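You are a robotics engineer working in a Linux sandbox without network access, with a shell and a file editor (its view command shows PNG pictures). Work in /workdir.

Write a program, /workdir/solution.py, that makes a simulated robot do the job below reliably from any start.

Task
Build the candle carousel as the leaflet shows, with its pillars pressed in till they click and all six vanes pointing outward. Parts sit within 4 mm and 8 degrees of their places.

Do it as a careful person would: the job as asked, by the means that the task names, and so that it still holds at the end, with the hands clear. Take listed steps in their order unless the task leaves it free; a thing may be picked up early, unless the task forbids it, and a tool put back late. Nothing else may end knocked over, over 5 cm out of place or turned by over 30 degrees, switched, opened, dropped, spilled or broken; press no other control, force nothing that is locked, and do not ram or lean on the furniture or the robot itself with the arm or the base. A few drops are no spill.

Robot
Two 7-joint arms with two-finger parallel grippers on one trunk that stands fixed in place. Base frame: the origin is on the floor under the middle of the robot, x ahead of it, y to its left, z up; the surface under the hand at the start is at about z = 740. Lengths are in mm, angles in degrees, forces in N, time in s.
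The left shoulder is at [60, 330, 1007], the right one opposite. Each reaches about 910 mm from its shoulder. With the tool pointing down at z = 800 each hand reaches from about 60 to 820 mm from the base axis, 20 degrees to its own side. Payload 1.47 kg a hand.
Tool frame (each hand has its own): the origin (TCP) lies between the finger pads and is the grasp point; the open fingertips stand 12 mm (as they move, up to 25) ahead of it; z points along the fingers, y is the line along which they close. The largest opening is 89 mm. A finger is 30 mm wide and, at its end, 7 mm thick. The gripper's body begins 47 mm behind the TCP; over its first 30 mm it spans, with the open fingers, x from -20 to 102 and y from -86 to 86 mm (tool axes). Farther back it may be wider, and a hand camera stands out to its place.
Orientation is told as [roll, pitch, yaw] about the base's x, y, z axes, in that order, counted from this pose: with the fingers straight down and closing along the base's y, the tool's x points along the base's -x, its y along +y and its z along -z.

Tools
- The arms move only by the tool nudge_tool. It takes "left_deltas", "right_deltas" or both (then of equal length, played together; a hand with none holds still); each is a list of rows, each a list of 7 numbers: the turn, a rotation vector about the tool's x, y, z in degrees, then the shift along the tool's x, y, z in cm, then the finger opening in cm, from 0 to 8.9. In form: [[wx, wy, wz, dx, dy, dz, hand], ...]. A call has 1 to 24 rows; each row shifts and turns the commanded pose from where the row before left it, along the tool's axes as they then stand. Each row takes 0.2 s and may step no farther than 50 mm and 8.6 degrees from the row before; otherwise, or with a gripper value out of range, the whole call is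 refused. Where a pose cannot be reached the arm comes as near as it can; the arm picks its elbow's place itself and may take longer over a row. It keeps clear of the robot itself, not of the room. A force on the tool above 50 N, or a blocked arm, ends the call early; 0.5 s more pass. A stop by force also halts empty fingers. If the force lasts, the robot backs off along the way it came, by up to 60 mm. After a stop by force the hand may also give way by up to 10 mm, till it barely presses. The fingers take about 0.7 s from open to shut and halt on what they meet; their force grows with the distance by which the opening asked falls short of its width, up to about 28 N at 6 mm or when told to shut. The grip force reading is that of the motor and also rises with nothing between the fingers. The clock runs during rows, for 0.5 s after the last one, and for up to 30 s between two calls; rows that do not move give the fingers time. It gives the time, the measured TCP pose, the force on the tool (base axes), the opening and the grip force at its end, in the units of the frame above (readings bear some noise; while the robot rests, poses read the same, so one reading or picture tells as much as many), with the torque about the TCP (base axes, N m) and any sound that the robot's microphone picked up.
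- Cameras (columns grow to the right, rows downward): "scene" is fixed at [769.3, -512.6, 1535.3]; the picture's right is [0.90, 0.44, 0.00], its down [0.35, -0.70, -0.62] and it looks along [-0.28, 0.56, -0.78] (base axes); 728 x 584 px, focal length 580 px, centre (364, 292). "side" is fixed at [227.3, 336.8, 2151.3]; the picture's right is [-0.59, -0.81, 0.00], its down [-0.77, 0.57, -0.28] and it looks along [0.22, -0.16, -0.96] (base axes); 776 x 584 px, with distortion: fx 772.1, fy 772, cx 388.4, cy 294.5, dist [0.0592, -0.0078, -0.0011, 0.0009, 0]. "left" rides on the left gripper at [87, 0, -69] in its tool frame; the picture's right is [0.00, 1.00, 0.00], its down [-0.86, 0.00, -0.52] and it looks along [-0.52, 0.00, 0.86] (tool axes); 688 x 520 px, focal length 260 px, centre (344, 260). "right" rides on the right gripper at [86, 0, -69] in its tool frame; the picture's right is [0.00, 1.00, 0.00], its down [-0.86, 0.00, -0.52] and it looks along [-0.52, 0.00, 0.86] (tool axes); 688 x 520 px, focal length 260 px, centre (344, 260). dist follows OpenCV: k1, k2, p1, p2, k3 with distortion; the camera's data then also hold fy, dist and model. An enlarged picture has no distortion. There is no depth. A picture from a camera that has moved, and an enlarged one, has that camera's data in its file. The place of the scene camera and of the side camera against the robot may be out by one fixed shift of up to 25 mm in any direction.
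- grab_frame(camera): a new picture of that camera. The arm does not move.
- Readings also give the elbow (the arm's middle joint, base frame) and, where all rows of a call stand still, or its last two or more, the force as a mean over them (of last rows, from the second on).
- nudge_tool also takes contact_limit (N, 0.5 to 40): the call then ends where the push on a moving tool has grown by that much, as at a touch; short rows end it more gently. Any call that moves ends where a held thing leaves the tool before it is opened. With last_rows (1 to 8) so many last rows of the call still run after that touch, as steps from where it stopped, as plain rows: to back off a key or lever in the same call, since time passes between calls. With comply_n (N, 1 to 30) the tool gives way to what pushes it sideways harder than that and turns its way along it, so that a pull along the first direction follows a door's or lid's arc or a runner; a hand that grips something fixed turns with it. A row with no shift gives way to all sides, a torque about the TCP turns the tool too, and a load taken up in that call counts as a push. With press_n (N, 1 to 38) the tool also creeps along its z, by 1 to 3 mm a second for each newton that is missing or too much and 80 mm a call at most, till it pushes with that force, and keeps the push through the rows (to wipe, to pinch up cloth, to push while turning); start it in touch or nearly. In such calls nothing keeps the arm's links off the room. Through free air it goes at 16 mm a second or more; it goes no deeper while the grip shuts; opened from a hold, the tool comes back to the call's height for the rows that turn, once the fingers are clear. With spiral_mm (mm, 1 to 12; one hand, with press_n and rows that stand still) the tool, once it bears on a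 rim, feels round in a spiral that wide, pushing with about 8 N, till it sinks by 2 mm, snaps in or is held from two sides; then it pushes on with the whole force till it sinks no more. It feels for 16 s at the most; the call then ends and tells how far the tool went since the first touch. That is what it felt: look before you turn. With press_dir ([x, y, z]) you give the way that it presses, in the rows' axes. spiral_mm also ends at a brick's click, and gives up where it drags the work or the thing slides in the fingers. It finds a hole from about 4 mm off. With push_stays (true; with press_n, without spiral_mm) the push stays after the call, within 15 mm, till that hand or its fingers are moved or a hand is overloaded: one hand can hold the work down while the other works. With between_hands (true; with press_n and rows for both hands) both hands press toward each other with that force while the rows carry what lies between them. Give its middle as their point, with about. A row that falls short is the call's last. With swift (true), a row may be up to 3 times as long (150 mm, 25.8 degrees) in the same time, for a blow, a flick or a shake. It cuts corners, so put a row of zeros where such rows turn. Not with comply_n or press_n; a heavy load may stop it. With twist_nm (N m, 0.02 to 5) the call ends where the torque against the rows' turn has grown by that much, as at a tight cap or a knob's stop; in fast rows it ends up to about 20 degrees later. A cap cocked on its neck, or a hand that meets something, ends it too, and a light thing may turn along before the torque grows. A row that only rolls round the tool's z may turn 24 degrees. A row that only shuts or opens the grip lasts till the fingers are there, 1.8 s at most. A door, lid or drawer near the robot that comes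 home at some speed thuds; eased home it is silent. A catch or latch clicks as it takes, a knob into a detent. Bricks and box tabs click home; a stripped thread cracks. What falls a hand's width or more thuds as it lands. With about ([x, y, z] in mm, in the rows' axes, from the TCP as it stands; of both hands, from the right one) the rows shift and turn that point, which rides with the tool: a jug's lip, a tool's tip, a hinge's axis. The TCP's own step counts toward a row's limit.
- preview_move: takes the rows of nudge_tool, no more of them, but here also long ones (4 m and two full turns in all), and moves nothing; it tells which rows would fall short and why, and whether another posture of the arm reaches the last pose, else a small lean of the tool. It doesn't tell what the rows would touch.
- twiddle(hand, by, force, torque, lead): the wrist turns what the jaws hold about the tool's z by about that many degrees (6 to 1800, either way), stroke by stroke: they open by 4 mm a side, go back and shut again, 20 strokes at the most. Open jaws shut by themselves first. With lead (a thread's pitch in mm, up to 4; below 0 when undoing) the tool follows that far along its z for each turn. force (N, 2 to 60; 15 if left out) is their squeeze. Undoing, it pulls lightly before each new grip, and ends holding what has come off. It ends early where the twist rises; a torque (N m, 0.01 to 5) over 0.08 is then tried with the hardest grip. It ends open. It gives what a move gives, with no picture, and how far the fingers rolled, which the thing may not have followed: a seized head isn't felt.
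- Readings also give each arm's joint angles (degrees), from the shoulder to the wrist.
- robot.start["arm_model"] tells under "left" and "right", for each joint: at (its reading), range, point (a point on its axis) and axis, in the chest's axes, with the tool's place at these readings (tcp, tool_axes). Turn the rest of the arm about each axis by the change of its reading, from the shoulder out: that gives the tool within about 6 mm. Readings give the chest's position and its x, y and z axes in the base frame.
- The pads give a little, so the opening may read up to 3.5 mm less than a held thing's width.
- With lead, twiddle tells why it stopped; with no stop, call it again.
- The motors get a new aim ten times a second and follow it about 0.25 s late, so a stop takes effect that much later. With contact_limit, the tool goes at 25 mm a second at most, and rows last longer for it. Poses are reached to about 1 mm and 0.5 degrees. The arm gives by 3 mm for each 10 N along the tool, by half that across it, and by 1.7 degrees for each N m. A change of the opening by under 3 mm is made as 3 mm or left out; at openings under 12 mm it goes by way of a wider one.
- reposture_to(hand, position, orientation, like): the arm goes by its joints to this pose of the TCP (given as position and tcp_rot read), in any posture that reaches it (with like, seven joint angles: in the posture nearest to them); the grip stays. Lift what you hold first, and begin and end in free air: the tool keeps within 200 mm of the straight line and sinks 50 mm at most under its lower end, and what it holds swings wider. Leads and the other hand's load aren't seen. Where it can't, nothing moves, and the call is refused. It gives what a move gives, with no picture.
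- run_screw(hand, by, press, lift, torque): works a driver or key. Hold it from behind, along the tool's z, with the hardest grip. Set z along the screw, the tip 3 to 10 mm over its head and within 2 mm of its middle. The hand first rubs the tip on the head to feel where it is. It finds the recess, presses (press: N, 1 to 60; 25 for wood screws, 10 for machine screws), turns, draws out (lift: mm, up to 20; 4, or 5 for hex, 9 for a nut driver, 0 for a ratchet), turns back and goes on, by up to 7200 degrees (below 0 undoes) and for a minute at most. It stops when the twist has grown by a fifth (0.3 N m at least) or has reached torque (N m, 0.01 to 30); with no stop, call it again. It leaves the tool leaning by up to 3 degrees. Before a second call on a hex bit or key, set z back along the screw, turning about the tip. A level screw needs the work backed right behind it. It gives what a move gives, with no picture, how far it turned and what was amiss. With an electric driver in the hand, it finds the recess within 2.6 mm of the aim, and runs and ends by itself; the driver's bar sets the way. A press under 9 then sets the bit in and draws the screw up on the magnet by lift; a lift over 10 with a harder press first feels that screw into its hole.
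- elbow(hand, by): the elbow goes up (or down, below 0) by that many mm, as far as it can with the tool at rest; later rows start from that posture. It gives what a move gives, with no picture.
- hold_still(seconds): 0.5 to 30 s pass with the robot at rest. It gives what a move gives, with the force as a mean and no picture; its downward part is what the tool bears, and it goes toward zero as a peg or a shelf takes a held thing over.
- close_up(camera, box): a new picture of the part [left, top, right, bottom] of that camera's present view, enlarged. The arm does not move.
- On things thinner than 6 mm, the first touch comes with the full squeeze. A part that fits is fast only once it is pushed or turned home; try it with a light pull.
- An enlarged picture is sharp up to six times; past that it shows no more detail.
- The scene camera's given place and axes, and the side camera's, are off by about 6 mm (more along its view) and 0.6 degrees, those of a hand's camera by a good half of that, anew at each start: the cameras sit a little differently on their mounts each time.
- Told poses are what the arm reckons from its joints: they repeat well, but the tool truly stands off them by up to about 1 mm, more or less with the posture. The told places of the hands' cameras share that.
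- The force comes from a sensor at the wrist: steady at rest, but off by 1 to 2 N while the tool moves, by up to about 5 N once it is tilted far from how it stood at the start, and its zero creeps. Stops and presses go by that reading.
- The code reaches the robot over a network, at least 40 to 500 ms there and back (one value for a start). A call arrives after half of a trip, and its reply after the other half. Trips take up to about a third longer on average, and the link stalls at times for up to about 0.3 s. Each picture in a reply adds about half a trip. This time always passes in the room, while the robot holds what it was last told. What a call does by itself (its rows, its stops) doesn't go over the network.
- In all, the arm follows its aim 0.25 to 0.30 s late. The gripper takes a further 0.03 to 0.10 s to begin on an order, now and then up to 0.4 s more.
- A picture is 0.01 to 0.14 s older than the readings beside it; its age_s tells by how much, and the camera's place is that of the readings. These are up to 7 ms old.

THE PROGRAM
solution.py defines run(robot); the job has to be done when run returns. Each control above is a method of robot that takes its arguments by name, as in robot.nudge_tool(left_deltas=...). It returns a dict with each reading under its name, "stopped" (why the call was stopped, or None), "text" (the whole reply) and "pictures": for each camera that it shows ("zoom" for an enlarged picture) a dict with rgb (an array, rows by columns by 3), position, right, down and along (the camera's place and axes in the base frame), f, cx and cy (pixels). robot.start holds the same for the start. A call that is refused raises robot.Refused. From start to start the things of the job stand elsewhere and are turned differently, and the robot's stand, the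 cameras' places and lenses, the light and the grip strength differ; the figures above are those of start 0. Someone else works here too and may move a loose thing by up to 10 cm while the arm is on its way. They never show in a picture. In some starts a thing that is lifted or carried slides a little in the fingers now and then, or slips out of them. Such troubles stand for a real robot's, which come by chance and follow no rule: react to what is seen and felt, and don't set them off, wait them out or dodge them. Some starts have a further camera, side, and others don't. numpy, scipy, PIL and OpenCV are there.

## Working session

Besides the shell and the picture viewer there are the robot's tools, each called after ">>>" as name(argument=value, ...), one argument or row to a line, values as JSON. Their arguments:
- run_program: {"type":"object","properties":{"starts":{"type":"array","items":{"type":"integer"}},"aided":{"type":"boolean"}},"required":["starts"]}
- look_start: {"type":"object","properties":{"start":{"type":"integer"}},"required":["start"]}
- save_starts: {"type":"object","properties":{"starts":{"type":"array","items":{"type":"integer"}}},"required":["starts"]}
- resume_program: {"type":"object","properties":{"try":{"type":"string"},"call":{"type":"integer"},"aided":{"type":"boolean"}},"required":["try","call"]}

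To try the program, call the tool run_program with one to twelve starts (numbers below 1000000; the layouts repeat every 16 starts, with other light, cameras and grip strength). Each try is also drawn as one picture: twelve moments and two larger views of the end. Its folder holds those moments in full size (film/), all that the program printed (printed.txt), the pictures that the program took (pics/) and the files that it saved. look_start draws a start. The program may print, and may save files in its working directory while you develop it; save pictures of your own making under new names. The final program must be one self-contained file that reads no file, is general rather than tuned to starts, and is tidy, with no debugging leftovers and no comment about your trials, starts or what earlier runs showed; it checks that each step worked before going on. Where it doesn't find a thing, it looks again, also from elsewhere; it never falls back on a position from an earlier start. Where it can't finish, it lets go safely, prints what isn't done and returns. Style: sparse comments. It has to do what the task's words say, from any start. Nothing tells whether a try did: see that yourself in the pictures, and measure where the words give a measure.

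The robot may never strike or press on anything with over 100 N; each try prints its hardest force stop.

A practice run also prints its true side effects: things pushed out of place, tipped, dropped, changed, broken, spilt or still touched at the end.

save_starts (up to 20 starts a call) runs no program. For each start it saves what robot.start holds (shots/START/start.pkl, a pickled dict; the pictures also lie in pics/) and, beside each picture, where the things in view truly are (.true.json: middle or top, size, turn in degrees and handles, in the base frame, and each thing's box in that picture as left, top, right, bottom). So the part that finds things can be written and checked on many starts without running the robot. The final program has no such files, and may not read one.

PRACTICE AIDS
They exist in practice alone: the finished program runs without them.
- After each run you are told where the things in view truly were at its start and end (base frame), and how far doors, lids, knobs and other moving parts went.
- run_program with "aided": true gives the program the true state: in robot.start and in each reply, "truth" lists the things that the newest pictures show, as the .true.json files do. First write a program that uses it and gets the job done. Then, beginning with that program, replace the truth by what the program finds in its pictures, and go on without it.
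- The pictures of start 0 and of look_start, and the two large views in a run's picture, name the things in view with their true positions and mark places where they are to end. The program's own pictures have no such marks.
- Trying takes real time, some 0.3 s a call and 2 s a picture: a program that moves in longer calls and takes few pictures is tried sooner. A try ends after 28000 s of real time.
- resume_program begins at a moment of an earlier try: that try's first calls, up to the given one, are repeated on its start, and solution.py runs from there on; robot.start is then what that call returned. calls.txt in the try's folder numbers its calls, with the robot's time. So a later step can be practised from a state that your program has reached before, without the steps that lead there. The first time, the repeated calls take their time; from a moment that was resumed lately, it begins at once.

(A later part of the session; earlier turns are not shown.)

View /workdir/v/a.png

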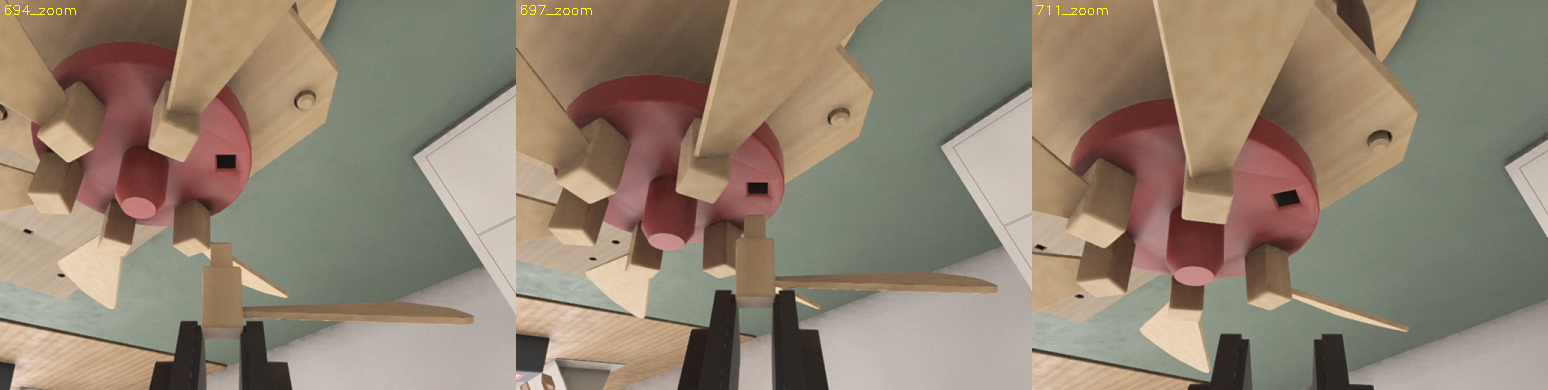

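```bash
cd /workdir && ls src && wc -l src/*.py
```

```text
10_geom.py
20_parts.py
30_kin.py
40_world.py
50_arm.py
60_picture.py
70_fit.py
75_search.py
80_grasps.py
85_steps.py
88_eyes.py
90_job.py
   148 src/10_geom.py
   193 src/20_parts.py
   124 src/30_kin.py
    83 src/40_world.py
   214 src/50_arm.py
   164 src/60_picture.py
   213 src/70_fit.py
   200 src/75_search.py
   360 src/80_grasps.py
    19 src/85_steps.py
   216 src/88_eyes.py
   409 src/90_job.py
  2343 total
```

```bash
cd /workdir && cat src/90_job.py
```

```text
# ---------------------------------------------------------------- putting a part in

class Aim:
    """Guesses of how far a held part truly is from where it seems to be, weeded out by where it lands."""
    COUNT = 3000

    def __init__(self, sight, rng):
        self.rng, self.weights = rng, np.ones(self.COUNT)
        self.errors = rng.normal(size=(self.COUNT, 3)) * 0.8 + rng.normal(size=(self.COUNT, 1)) * sight
        self.errors *= rng.choice((1, 1, 2.2), (self.COUNT, 1))

    def missed(self, offset, sunk):
        off = norm((self.errors + offset)[:, :2], axis=1)
        expected = self.errors[:, 2] + 1.2 * np.maximum(2.8 - off, 0)
        self.weights *= (0.05 + ramp(off, 0.7, 1.6)) * (0.02 + np.exp(-0.5 * ((sunk - expected) / 0.7) ** 2))
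        self.errors += self.rng.normal(size=self.errors.shape) * 0.15

    def best(self):
        offsets = grid(*[np.arange(-5, 5.1, 0.5)] * 2, [0])
        chances = [np.exp(-0.5 * np.sum((offset + self.errors)[:, :2] ** 2, 1)) @ self.weights for offset in offsets]
        return offsets[np.argmax(chances)]


class Insertion:
    """Puts the part that a hand holds into a seat, by sight and then by feel."""

    def __init__(self, arm, eyes, parent, seat):
        self.arm, self.eyes, self.parent, self.seat = arm, eyes, parent, seat
        self.part, self.shape, self.depth = arm.held, arm.held.shape, STEP_OF[arm.held.shape].depth
        self.sight = unit(apply(self.tool_at(0), EYE) - (parent.pose @ seat)[:3, 3])

    def tool_at(self, height, offset=np.zeros(3)):
        at = self.parent.pose @ self.seat @ pose(p=height * Z)
        if self.shape is HUB or self.shape is PLATE and height > self.depth / 2:
            spindle = apply(self.arm.world.all(TURNTABLE)[0].pose, TURNTABLE.top)
            offset = offset + (spindle - at[:3, 3]) * (1, 1, 0)
        return shifted(at @ inv(self.arm.hold), offset)

    def height(self):
        return (inv(self.parent.pose @ self.seat) @ self.part.pose)[2, 3]

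    def rise_to(self, height):
        self.arm.glide(shifted(self.arm.tool, (height - self.height()) * Z), step=4)

    def look(self, from_the_side=False):
        arm, eyes = self.arm, self.eyes
        under = arm.world.family(self.parent) if self.parent.shape is BASE else [self.parent]
        pictures = [eyes.snap(arm, self.part, *under)]
        seat = self.parent.pose @ self.seat
        eyes.expect_carousel(arm, pictures)
        if max(apart(seat, self.parent.pose @ self.seat)) > 10:
            raise Setback("the seat of the %s has moved" % self.shape.name)
        as_expected = eyes.follow_held(arm, pictures, most=2.5)
        side = eyes.side_view(arm, pictures) if from_the_side or not as_expected else []
        if not (eyes.follow_held(arm, pictures + side) if side else as_expected):
            raise Setback("the %s was not made out in the hand" % self.shape.name)

    def approach(self):
        """Comes in high, as the part may have slid down in the fingers; a wide part stops where it hides nothing."""
        arm, peek = self.arm, {PLATE: 65, HUB: 45}.get(self.shape, 0)
        hovers = np.array([self.tool_at(self.depth + 14 + 24 * share, -unit(self.sight * (1, 1, 0)) * peek * share) for share in (1, 0.6, 0.3, 0)])
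        gaps = arm.margins(hovers)
        fine = np.isfinite(arm.kin.best(hovers, 15)[0]) & (gaps >= min(gaps[-1] - 1, 6))
        arm.travel(hovers[fine.argmax() if fine.any() else -1])
        end_on = between(self.sight, Z) < 24 and not peek
        self.look(end_on)
        arm.glide(self.tool_at(self.depth + 14), step=5, contact_limit=5.0)
        if not peek and not end_on:
            self.look()

    def peck(self, attempts, slack):
        """Lowers the part gently, a little aside each time that it lands on the rim; says whether it went in."""
        arm, aim, offset = self.arm, Aim(self.sight, self.arm.rng), np.zeros(3)
        above, rim = self.depth, 12.0 if self.shape is PLATE else self.depth
        for _ in range(attempts):
            arm.glide(self.tool_at(above + 4, offset), step=4, contact_limit=5.0)
            arm.settle()
            way = [self.tool_at(h, offset) for h in (above + 2.5, above - 4, min(above - 4, rim + 3), -5)]
            arm.glide(*way, step=(1.5, 1, 2.5, 1), contact_limit=3.0)
            above = rim if self.height() < rim + 8 else self.depth
            landed = self.part.pose[:3, 3] - (self.tool_at(self.depth) @ arm.hold)[:3, 3], above - self.height()
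            debug("down", _, True, self.height(), arm.force, offset, landed[0])
            if slack / 2 < self.height() < above - 1:
                arm.glide(shifted(arm.tool, -(self.height() + 5) * Z), step=0.7, contact_limit=9.0)
                debug("on", self.height(), arm.force)
            if self.height() < slack:
                return True
            aim.missed(*landed)
            offset = aim.best()
            self.rise_to(max(above, self.height()) + 4)
        self.rise_to(self.depth + 14)
        return False

    def run(self):
        slack = STEP_OF[self.shape].slack
        self.approach()
        if not self.peck(3, slack):
            self.look(from_the_side=True)
            if not self.peck(5, slack + 1.2):
                raise Setback("the %s did not go in" % self.shape.name)


# ---------------------------------------------------------------- the job

class Job:
    def __init__(self, robot):
        self.world = World()
        self.arms = [Arm(robot, side, self.world) for side in ("left", "right")]
        self.arms[0].other, self.arms[1].other = self.arms[::-1]
        self.eyes = Eyes(self.arms, self.world)
        self.reviews, self.last_seen, self.setbacks = dict(REVIEWS), None, 0
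        # The last two come of reckoning with pictures or choices that turn out to be empty.
        self.mishaps = Setback, robot.Refused, ValueError, IndexError

    def free_seats(self, step):
        taken = [t.seat[:3, 3] for t in self.world.all(step.shape) if t.parent]
        return [seat for seat in step.seats if all(norm(seat[:3, 3] - at) > 15 for at in taken)]

    def loose(self, shape):
        return [t for t in self.world.all(shape) if not t.parent]

    def plan(self, step):
        """The most awkward part goes first, while there is most room; easy parts take the awkward seats."""
        parent, seats, parts = self.world.all(step.parent)[0], self.free_seats(step), self.loose(step.shape)
        picks = {part: [Costs(arm, part) for arm in self.arms] for part in parts}
        places = [[Costs(arm, parts[0], parent.pose @ seat, step.depth + 14) for arm in self.arms] for seat in seats]
        strains = [min(20, *(costs.values.min() for costs in pair)) for pair in places]
        routes = {}
        for part in parts:
            best = NO_ROUTE
            for seat, pair, strain in zip(seats, places, strains):
                for pick, place in zip(picks[part], pair):
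                    route = direct(pick, place, min(best.cost + 0.5 * strain, 25))
                    best = cheapest([best, route._replace(cost=route.cost - 0.5 * strain, seat=seat)])
            routes[part] = best
        for part in sorted(parts, key=lambda t: -routes[t].cost):
            if any(routes[t].cost < routes[part].cost and norm(t.middle - part.middle) < 55 for t in parts):
                continue
            for i in np.argsort(strains)[:3]:
                for pick, place in zip(picks[part], places[i][::-1]) if routes[part].cost > 13 else ():
                    passed = handover(pick.usable(30), place, self.world)
                    routes[part] = cheapest([routes[part], passed._replace(seat=seats[i])])
                if routes[part].cost < 20:
                    break
            # Failing all else, the part is picked up anyhow and set down where there is room.
            if routes[part].cost > 25:
                anyhow = [Route(25 + grasp.cost, grasp) for pick in picks[part] for grasp in pick.usable(10)]
                routes[part] = cheapest([routes[part], *anyhow])
            if routes[part].first:
                return part, routes[part]
        part = parts[self.setbacks % len(parts)]
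        if self.setbacks > 1:
            self.slide(part)
        raise Missing(part, "no way to grasp a %s as it seemed to lie" % step.shape.name)

    def slide(self, part):
        """Slides a part into the open, if the fingers can get at it, and sets it down anew if they have hold of it."""
        slide = cheapest(sliding(arm, part, opening) for arm in self.arms for opening in (0.0, 25.0, 36.0))
        if slide is NO_ROUTE:
            return
        arm = slide.arm
        debug("slide", slide.cost, arm.side, slide.opening, coordinates(slide.tool).round(), slide.shift)
        arm.other.park()
        arm.opening = slide.opening
        arm.travel(backed(slide.tool, HOVER))
        arm.glide(backed(slide.tool, 25), slide.tool, step=(4, 1.5), contact_limit=4.0)
        arm.fingers(0)
        debug("down", arm.force, apart(arm.tool, slide.tool)[0], arm.width)
        arm.hold = inv(arm.tool) @ part.pose
        arm.glide(shifted(arm.tool, slide.shift + 2 * Z), step=3, contact_limit=7.0)
        debug("slid", arm.force, arm.tool[:3, 3] - slide.tool[:3, 3], arm.width)
        arm.glide(backed(arm.tool, HOVER), step=4, contact_limit=7.0)
        if arm.width > 1:
            arm.held, arm.grasp, part.hand = part, Grasp(arm, inv(arm.hold), arm.width, 0.0), arm
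            arm.settle()
            self.set_down(arm, 75.0)

    def close_on(self, arm, part, grasp):
        """Comes to the part along the fingers and shuts them on it."""
        goal = part.pose @ grasp.tool
        reply = arm.glide(backed(goal, 28), backed(goal, 7), goal, step=(5, 4, 1.2), contact_limit=4.0)
        short = norm(arm.tool[:3, 3] - goal[:3, 3])
        debug("close", bool(reply["stopped"]), short)
        if short > (2.5 if reply["stopped"] else 4):
            arm.glide(backed(arm.tool, HOVER - min(short, 30)), step=10)
            raise Setback("the fingers did not get round the %s" % part.shape.name)
        if reply["stopped"]:
            arm.glide(backed(arm.tool, 1.5))
        # A pause just short of the part lets the pads meet it softly.
        opening, pause = arm.opening, [grasp.width + 1.5] if grasp.width > 6 else []
        reply = arm.fingers(*pause, 0)
        debug("width", arm.width, arm.force)
        if reply["stopped"] or not -1.5 < arm.width - grasp.width < 3.5:
            arm.fingers(opening)
            arm.glide(backed(arm.tool, HOVER), step=10)
            raise Setback("the fingers did not shut well on the %s" % part.shape.name)
        off = inv(goal) @ arm.tool
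        arm.hold = inv(grasp.tool @ pose(turn(Y, rotvec(off[:3, :3])[1]), off[:3, 3] * (1, 0, 1)))
        arm.held, arm.grasp, part.hand = part, grasp, arm

    def let_go(self, arm, back=HOVER):
        part, arm.held = arm.held, None
        if part.hand is arm:
            part.hand = None
        arm.fingers(opening_for(arm.grasp.width, True))
        arm.glide(backed(arm.tool, 16), backed(arm.tool, back), step=(4, 20))

    def pick(self, part, grasp):
        arm, world = grasp.arm, self.world
        arm.other.park()
        arm.opening = float(opening_for(grasp.width))
        arm.travel(backed(part.pose @ grasp.tool, HOVER))
        picture = self.eyes.snap(arm, part, border=30)
        before = part.pose #D
        quality = refit([part], [picture], world, (2, 2, 0.5), (1.2, 1.2, 3))
        debug("pick", part.shape.name, quality, part.pose[:3, 3] - before[:3, 3], rotvec(part.pose[:3, :3] @ before[:3, :3].T))
        if quality < 0.5:
            raise Missing(part, "the %s is no longer where it was" % part.shape.name)
        if part.shape in (PILLAR, CANDLE, VANE) and part.pose[2, 2] < 0.98 and turn_over(part, [picture], world):
            raise Setback("the %s lies the other way round" % part.shape.name)
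        for board in world.all(BOARD):
            fit([board], [picture], world, (1, 1, 0.1), (0.01, 0.01, 0.2), 2.0, pose(p=part.middle))
        if world.gaps(backed(part.pose @ grasp.tool, APPROACH), arm.opening, world.standing(part)).min() < -1:
            raise Setback("there is less room at the %s than it seemed" % part.shape.name)
        part.origin = part.pose
        self.close_on(arm, part, grasp)
        clear = max(32, STEP_OF[part.shape].depth + 6)
        arm.glide(shifted(arm.tool, 18 * Z), shifted(arm.tool, clear * Z), step=(4, 10))

    def pass_on(self, route):
        giver, taker = route.first.arm, route.second.arm
        part = giver.held
        giver.travel(route.meeting @ inv(giver.hold))
        own = self.eyes.snap(giver, part, border=25)
        taker.opening = float(opening_for(route.second.width))
        taker.travel(backed(part.pose @ route.second.tool, 110))
        if not self.eyes.follow_held(giver, [own], most=3.0):
            self.eyes.follow_held(giver, [own, self.eyes.snap(taker, part, border=30)])
        giver.settle()
        taker.glide(backed(part.pose @ route.second.tool, HOVER), step=15)
        try:
            before = part.pose #D
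            quality = refit([part], [self.eyes.snap(taker, part)], self.world, 1.5, 2.5)
            debug("take", quality, part.pose[:3, 3] - before[:3, 3], rotvec(part.pose[:3, :3] @ before[:3, :3].T))
            if quality < 0.45:
                raise Setback("the %s was not made out in the other hand" % part.shape.name)
            self.close_on(taker, part, route.second)
        except Setback:
            taker.glide(backed(taker.tool, 70), step=15)
            raise
        self.let_go(giver, 110)
        taker.settle()

    def set_down(self, arm, height=35.0):
        pose_there = resting_place(arm)
        debug("set down", pose_there[:3, 3])
        arm.other.park()
        arm.travel(shifted(pose_there @ inv(arm.hold), height * Z))
        self.lower(arm, height)

    def lower(self, arm, height):
        """Lets the held part down till it touches, and lets go."""
        arm.glide(*(shifted(arm.tool, (z - height) * Z) for z in (8, -5)), step=(3, 1), contact_limit=3.0)
        self.let_go(arm)

    def deliver(self, step, planned):
        """Seats the part that a hand holds, by way of the other hand if that is better."""
        parent, seats = self.world.all(step.parent)[0], self.free_seats(step)
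        for passes in range(3):
            arm = next(arm for arm in self.arms if arm.held)
            own = NO_ROUTE if planned is None else seating(arm, parent, [planned])
            if own.cost > 9:
                own = cheapest([seating(arm, parent, seats)])
            debug("seating", arm.side, own.cost)
            if own.cost > 9 and passes < 2:
                held = [Grasp(arm, inv(arm.hold), arm.grasp.width, 0.0)]
                other = NO_ROUTE
                for seat in sorted(seats, key=lambda seat: seat is not planned)[:3]:
                    if other.cost > 14:
                        place = Costs(arm.other, arm.held, parent.pose @ seat, step.depth + 14)
                        other = cheapest([other, handover(held, place, self.world)._replace(seat=seat)])
                debug("handover", other.cost)
                if other.cost < own.cost:
                    self.pass_on(other)
                    planned = other.seat
                    continue
            if own.seat is None:
                self.set_down(arm)
                raise Setback("the %s has to be grasped in another way" % step.shape.name)
            return self.insert(arm, parent, own.seat)

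    def insert(self, arm, parent, seat):
        part, clicks = arm.held, arm.clicks
        arm.other.park()
        Insertion(arm, self.eyes, parent, seat).run()
        part.parent, part.seat, part.clicked = parent, seat, arm.clicks > clicks
        self.let_go(arm)
        self.world.arrange(parent)
        self.eyes.confirm([part], [self.eyes.snap(arm, part, parent)])

    def press(self, pillar):
        """Presses on the top of a pillar with shut fingers till it clicks."""
        top = apply(pillar.pose, PILLAR.top)
        arm, tool = pressing(self.arms, pillar, top)
        arm.other.park()
        arm.opening = 0.0
        arm.travel(shifted(tool, 25 * Z))
        self.eyes.expect_carousel(arm, [self.eyes.snap(arm, *self.world.family(self.eyes.base))])
        tool, clicks = shifted(tool, apply(pillar.pose, PILLAR.top) - top), arm.clicks
        touched = arm.glide(shifted(tool, 9 * Z), shifted(tool, -7 * Z), step=(4, 1), contact_limit=3.0)["stopped"]
        debug("touch", bool(touched), arm.tool[2, 3] - tool[2, 3])
        for push in (22.0, 38.0):
            if touched and arm.clicks == clicks:
                arm.nudge(arm.rows(np.array([arm.tool] * 9)), press_n=push, press_dir=(-arm.tool[2, :3]).tolist())
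                debug("press", push, arm.clicks - clicks, arm.tool[2, 3] - tool[2, 3], arm.force)
        bottomed = touched and arm.force[2] > 33 and arm.tool[2, 3] < tool[2, 3] + 2
        arm.glide(shifted(arm.tool, 35 * Z), step=8)
        # One that stands at its full depth under the hardest push twice over has clicked already.
        pillar.clicked = arm.clicks > clicks or bottomed and self.setbacks > 0
        if not pillar.clicked:
            self.eyes.confirm([pillar], [self.eyes.snap(arm, pillar, self.eyes.base)])
            raise Setback("a pillar did not click")

    def unclicked(self, step):
        return [t for t in self.world.all(PILLAR) if step.shape is PILLAR and t.parent and not t.clicked]

    def pending(self):
        return [step for step in STEPS if self.free_seats(step) or self.unclicked(step) or step.shape in self.reviews]

    def advance(self, step):
        """Does the next thing that the step still needs."""
        world, eyes, holder = self.world, self.eyes, next((arm for arm in self.arms if arm.held), None)
        if not eyes.ready:
            eyes.survey(25.0 * (self.setbacks % 3))
        elif holder and self.setbacks % 4 == 3:
            self.set_down(holder)
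            raise Setback("the %s is to be grasped afresh" % step.shape.name)
        elif holder:
            self.deliver(step, None)
        elif self.free_seats(step):
            if self.last_seen is not None:
                near, self.last_seen = self.last_seen, None
                eyes.hunt(step.shape, near)
            if self.setbacks == 5:
                eyes.survey(25.0)
            if not self.loose(step.shape):
                eyes.hunt(step.shape)
            if not self.loose(step.shape):
                raise Setback("a %s was not found" % step.shape.name)
            part, route = self.plan(step)
            debug("PLAN", step.shape.name, route.first.arm.side, route.cost, route.first.width, coordinates(part.pose @ route.first.tool).round(), bool(route.second))
            self.pick(part, route.first)
            self.deliver(step, route.seat)
        elif self.unclicked(step):
            self.press(self.unclicked(step)[0])
        else:
            eyes.confirm(world.all(*self.reviews[step.shape]), eyes.views(eyes.base.middle + 70 * Z, 330, 130, 3))
            del self.reviews[step.shape]

    def note(self, trouble):
        """Forgets what a setback has shown to be wrong, and steers later tries away from where it came about."""
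        print("Setback:", trouble)
        self.setbacks += 1
        for arm in self.arms:
            arm.troubles.append(arm.tool)
        if isinstance(trouble, Missing):
            self.last_seen = trouble.part.middle
            self.world.things = [t for t in self.world.things if t not in self.world.family(trouble.part)]

    def build(self):
        for _ in range(70):
            if not self.pending() or self.setbacks > 9:
                break
            try:
                self.advance(self.pending()[0])
            except self.mishaps as trouble:
                self.note(trouble)
            else:
                self.setbacks = 0
                for arm in self.arms:
                    arm.troubles = []

    def finish(self):
        """Sets down what is still held, takes the hands clear and says how the job stands."""
        for arm in sorted(self.arms, key=lambda arm: not arm.held):
            for attempt in range(4):
                try:
                    if arm.held and attempt < 2:
                        self.set_down(arm)
                    elif arm.held:
                        self.lower(arm, apply(arm.held.pose, arm.held.shape.corners)[:, 2].min() - self.world.table)
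                    arm.park()
                except self.mishaps as trouble:
                    print("Setback:", trouble)
        for step in self.pending():
            counts = len(self.free_seats(step)), len(self.unclicked(step))
            print("Not done: %s (%d not in place, %d not clicked)" % (step.shape.name, *counts))
        if not self.pending():
            print("The carousel is built.")


def run(robot):
    job = Job(robot)
    try:
        job.build()
    finally:
        job.finish()
```

```bash
cd /workdir && cat src/88_eyes.py src/85_steps.py; cat dev/probe.py; sed -n 630,662p runs/034_start68/calls.txt | cut -c1-220
```

```text
# ---------------------------------------------------------------- keeping the picture of the table up to date

class Eyes:
    def __init__(self, arms, world):
        self.arms, self.world, self.base, self.height, self.ready = arms, world, None, None, False
        self.cameras = {arm: Camera(arm) for arm in arms}

    def snap(self, arm, *things, border=10.0):
        return self.cameras[arm].snap(np.concatenate([apply(t.pose, t.shape.sparse) for t in things]), border)

    def views(self, point, distance, radius, count, arm=None, varied=False):
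        """Pictures of a place from several sides, by default with the hand on that side."""
        pictures = []
        for hand in [arm] if arm else sorted(self.arms, key=lambda a: norm(a.kin.shoulder - point)):
            if hand.held or hand.other.held:
                continue
            hand.other.park()
            for i in range(count):
                try:
                    self.cameras[hand].go_to_view(point, distance + 90 * varied * (i % 2), pictures, varied)
                except Setback:
                    continue
                pictures.append(self.cameras[hand].snap(point + polar(radius, np.arange(0, 360, 30.0))))
            if len(pictures) >= min(2, count):
                break
        return pictures

    def overview(self, shift):
        world, pictures = self.world, []
        for arm, side in zip(self.arms, (1, -1)):
            arm.travel(tool_pose([400 + shift, 200 * side, 1080 + shift, 0, -10, 10 * side]))
            arm.fingers(WIDE_OPEN)
            pictures.append(self.cameras[arm].whole())
        world.low, world.high = Plan(pictures, world.table).bounds()
        world.things = [t for t in world.things if self.ready and t.shape not in (BOARD, LEAFLET)]
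        plan = Plan(pictures, world.table + BOARD_TOP)
        for shape in (BASE, BOARD, BOARD, LEAFLET)[self.ready:]:
            thing = (Plan(pictures, world.table) if shape is LEAFLET else plan).place(shape, world)
            if thing.quality > (1.3 if shape is BASE else 0.4):
                world.things.append(thing)
        if not world.all(BASE):
            raise Setback("the base was not seen")
        self.base = world.all(BASE)[0]
        return pictures

    def survey(self, shift):
        """Finds the base, the boards, the leaflet and the loose parts; the first time, it calibrates the cameras."""
        world = self.world
        wide, close, areas = self.overview(shift), [], []
        boards = sorted(world.all(BOARD), key=lambda board: -board.middle[1])
        world.things += [Thing(CLUTTER, board.pose) for board in boards]
        try:
            for arm, own, board in zip(self.arms, wide, boards + [None] * 2):
                if not self.ready:
                    close += self.views(self.base.pose[:3, 3], 230, 120, 5, arm, varied=True)
                if board:
                    areas.append((board.middle, [own] + self.views(board.middle, 430, 235, 3)))
        finally:
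            world.things = [t for t in world.things if t.parent or t.shape in (BASE, BOARD, LEAFLET)]
        if not self.ready:
            calibrate(self.base, close)
            self.height, self.ready = self.base.pose[2, 3], True
        everything = [picture for _, pictures in areas for picture in pictures]
        world.low, world.high = Plan(wide + everything, world.table).bounds()
        for thing in world.all(BOARD, LEAFLET):
            fit([thing], everything, world, (10, 10, 0.1), (0.01, 0.01, 4), 10)
        for picture in everything:
            register(picture, world.all(BASE, BOARD), world)
        self.find_parts(areas)

    def find_parts(self, areas):
        """Takes the clear finds first, so that a doubtful one cannot claim what belongs to another part."""
        for least in (0.7, 0.5):
            for shape in (PLATE, TURNTABLE, HUB, CANDLE, TOADSTOOL, PILLAR, VANE):
                for centre, pictures in areas[::-1] if shape in (PILLAR, VANE) else areas:
                    if self.lacking(shape):
                        Search(shape, pictures, self.world).find(self.lacking(shape), centre[:2], 320, least)

    def lacking(self, shape):
        return len(STEP_OF[shape].seats) - len(self.world.all(shape))

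    def hunt(self, shape, near=None):
        """Looks for lacking parts round the place where one was last seen or, without that, all over the table."""
        world = self.world
        if near is None:
            spots = grid(world.low[0] + np.array([140, 400]), np.linspace(world.low[1] + 170, world.high[1] - 150, 4), [world.table])
            looks = [(spot, 430, 240, 3) for spot in sorted(spots, key=lambda spot: norm(spot - self.base.middle))]
        else:
            looks = [(np.r_[near[:2], world.table + BOARD_TOP], *size) for size in ((330, 160, 2), (430, 240, 3))]
        for spot, *size in looks:
            pictures = self.views(spot, *size) if self.lacking(shape) else []
            for picture in pictures:
                register(picture, world.all(BASE, BOARD), world)
            if pictures:
                Search(shape, pictures, world).find(self.lacking(shape), spot[:2], 260, 0.6)

    def fixtures(self):
        """The base and what sits on it, without the rotors' loads."""
        return [t for t in self.world.family(self.base) if t is self.base or t.parent is self.base]

    def follow_carousel(self, pictures):
        """Brings the base and all that sits on it into line with the pictures; says whether they were found there."""
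        world, base = self.world, self.base
        base.pose = upright((*base.pose[:2, 3], self.height), heading(base.pose[:3, 0]))
        rotors = [t for t in world.all(TURNTABLE) + world.all(HUB) if t.parent]
        for rotor in rotors:
            rotor.seat = upright(STEP_OF[rotor.shape].seats[0][:3, 3], heading(rotor.seat[:3, 0]))
        world.arrange(base)
        before = base.pose
        quality = refit(self.fixtures(), pictures, world, (1.5, 1.5, 0.6), (0.15, 0.15, 1.0), base.pose, 0.55, 4)
        debug("carousel", quality, (inv(before) @ base.pose)[:3, 3], rotvec((inv(before) @ base.pose)[:3, :3]))
        if quality < 0.35:
            base.pose = before
        world.arrange(base)
        roofed = any(plate.parent for plate in world.all(PLATE))
        for rotor in [t for t in rotors if quality >= 0.35 and (t.shape is HUB or not roofed)]:
            before = rotor.pose #D
            align_rotor(rotor, pictures, world)
            world.arrange(rotor)
            fit_rotor(rotor, pictures, world)
            debug(rotor.shape.name, 1, (inv(before) @ rotor.pose)[:3, 3], rotvec((inv(before) @ rotor.pose)[:3, :3]))
            rotor.seat = inv(base.pose) @ rotor.pose
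            world.arrange(rotor)
        return quality >= 0.35

    def find_carousel(self, arm):
        """Looks for the base afresh from high above where it stood."""
        world, base, camera = self.world, self.base, self.cameras[arm]
        pictures = []
        for _ in range(2):
            camera.go_to_view(base.pose[:3, 3], 430, pictures)
            pictures.append(camera.snap(base.middle + polar(230, np.arange(0, 360, 30.0))))
        things, world.things = world.things, world.all(BOARD)
        found = Plan(pictures, self.height).place(BASE, world)
        world.things = things
        if found.quality > 1:
            base.pose = upright((*found.pose[:2, 3], self.height), heading(base.pose[:3, 0]))
            world.arrange(base)
            align_holes(base, pictures, world, 9)
            world.arrange(base)
            refit(world.family(base), pictures, world, (4, 4, 0.3), (0.05, 0.05, 10), base.pose)
        if not self.follow_carousel(pictures):
            raise Setback("the base was not found again")

    def expect_carousel(self, arm, pictures):
        if not self.follow_carousel(pictures):
            self.find_carousel(arm)
            raise Setback("the base has been moved")

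    def follow_held(self, arm, pictures, most=np.inf):
        """Measures how the part lies in the fingers, where it may have slid down or swung.

        Says whether it was seen, with its foot no more than `most` from where it was expected.
        """
        part, start = arm.held, arm.tool @ arm.hold
        down = turn(arm.tool[:3, 1], angle_about(arm.tool[:3, 1], arm.tool[:3, 2], -Z))
        frame = pose(down @ arm.tool[:3, :3], apply(arm.tool, (tip(arm.width) - 8) * Z))
        shift, tilt = np.array([0.8, 0.35, 1.2]), np.array([0.7, 2.0, 1.0])

        def tried(at, doubt, wider=1.0):
            part.pose = at
            return fit([part], pictures, self.world, shift * wider, tilt * wider, 2 * wider, frame) - doubt, part.pose

        found = [tried(start, 0, len(pictures))]
        for slid, swung in grid(range(0, 33, 4), (0, 8, -8, 17, -17, 28, -28) if len(pictures) > 1 else [0])[1:]:
            if max(quality for quality, _ in found) < 0.85:
                found.append(tried(frame @ pose(turn(Y, swung), slid * Z) @ inv(frame) @ start, 0.05, len(pictures)))
        quality, at = max(found, key=lambda entry: entry[0])
        if len(pictures) > 1:
            quality, at = tried(at, 0)
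        change = inv(frame) @ at @ inv(start) @ frame #D
        part.pose = at #D
        debug("held", quality, change[:3, 3], rotvec(change[:3, :3]), len(pictures))
        seen = quality > 0.45 and norm(apply(at - start, part.shape.foot)) < most
        if seen:
            arm.hold = inv(arm.tool) @ at
        part.pose = arm.tool @ arm.hold
        return seen

    def side_view(self, arm, before):
        """A picture, if one can be had, that the other hand takes of a held part and of what lies under it."""
        helper, part = arm.other, arm.held
        try:
            self.cameras[helper].go_to_view(apply(part.pose, part.shape.foot), 280, before, slants=(44, 62))
            pictures = [self.snap(helper, part, self.base)]
            register(pictures[0], self.fixtures(), self.world)
        except Setback:
            pictures = []
        helper.park()
        return pictures

    def measure(self, part, pictures):
        """How well a part is seen near its seat, its pose there, and whether that is within bounds."""
        seat = part.pose
        quality = refit([part], pictures, self.world, (0.6, 0.6, 2.5), (2.5, 2.5, 2.5), seat, 0.6, 5)
        found, part.pose = part.pose, seat
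        off = inv(seat) @ found
        debug("check", quality, off[:3, 3], rotvec(off[:3, :3]))
        return quality, found, norm(off[:2, 3]) < 3.0 and off[2, 3] < 2.8 and between(off[:3, 2], Z) < 6.5

    def confirm(self, parts, pictures):
        """Makes sure that parts sit in their seats, with a closer look at any that seems not to."""
        self.follow_carousel(pictures)
        for part in parts:
            quality, found, within = self.measure(part, pictures)
            closer = [] if quality > 0.52 and within else self.views(part.middle, 260, 110, 2)
            if closer:
                self.expect_carousel(closer[0].arm, closer)
                quality, found, within = self.measure(part, closer)
                if quality < 0.42:
                    raise Missing(part, "a %s is not in its place" % part.shape.name)
                if not within:
                    part.parent, part.pose = None, found
                    raise Setback("a %s does not sit well" % part.shape.name)


# ---------------------------------------------------------------- the leaflet's steps

# A shape, the shape that it sits on, its seats there, how far it goes down from the first touch, and how high it may
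# stop and still count as in. A rotor tips under a peg that lands beside the hole, which leaves less slack.
Step = namedtuple("Step", "shape parent seats depth slack", defaults=[3.0])
STEPS = [
    Step(TURNTABLE, BASE, [pose(p=2 * Z)], 14.0),
    Step(TOADSTOOL, TURNTABLE, pose(p=polar(29, TOADSTOOL_ANGLES, 12)), 8.7, 1.0),
    Step(PILLAR, BASE, pose(p=polar(PILLAR_RING, PILLAR_ANGLES)), 12.0),
    Step(PLATE, BASE, [pose(p=105 * Z)], 42.0),
    Step(CANDLE, BASE, pose(p=polar(CUP_RING, CUP_ANGLES)), 16.0),
    Step(HUB, BASE, [pose(p=135 * Z)], 12.0),
    Step(VANE, HUB, upright(polar(30, VANE_ANGLES, 12), VANE_ANGLES), 10.7, 0.5),
]
STEP_OF = {step.shape: step for step in STEPS}
# After these steps, all parts of these shapes are looked over once more.
REVIEWS = {PILLAR: (TOADSTOOL, PILLAR), VANE: (CANDLE, VANE)}
def run(robot):
    print({k: v for k, v in robot.start.items() if k.startswith(("left", "right")) and "elbow" not in k and "joint" not in k or k in ("stopped", "heard", "clock")})
630 1417.7 s hold_still
631 1417.8 s close_up
632 1421.8 s nudge_tool
633 1422.8 s nudge_tool
634 1424.8 s nudge_tool
635 1425.9 s preview_move
636 1431.4 s nudge_tool
637 1432.7 s nudge_tool
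638 1433.8 s hold_still
639 1433.8 s close_up
640 1439.0 s nudge_tool
641 1440.1 s hold_still
642 1440.1 s close_up
643 1445.1 s nudge_tool
644 1446.1 s hold_still
645 1449.5 s nudge_tool
646 1453.3 s nudge_tool
647 1454.8 s nudge_tool
648 1455.8 s nudge_tool
649 1456.9 s hold_still
650 1460.6 s nudge_tool
651 1464.0 s nudge_tool
652 1465.9 s nudge_tool
653 1467.7 s nudge_tool
654 1468.7 s hold_still
655 1468.8 s close_up
656 1470.3 s preview_move
657 1474.2 s nudge_tool
658 1474.5 s preview_move
659 1478.0 s nudge_tool
660 1479.0 s hold_still
661 1479.1 s close_up
662 1479.5 s preview_move
```

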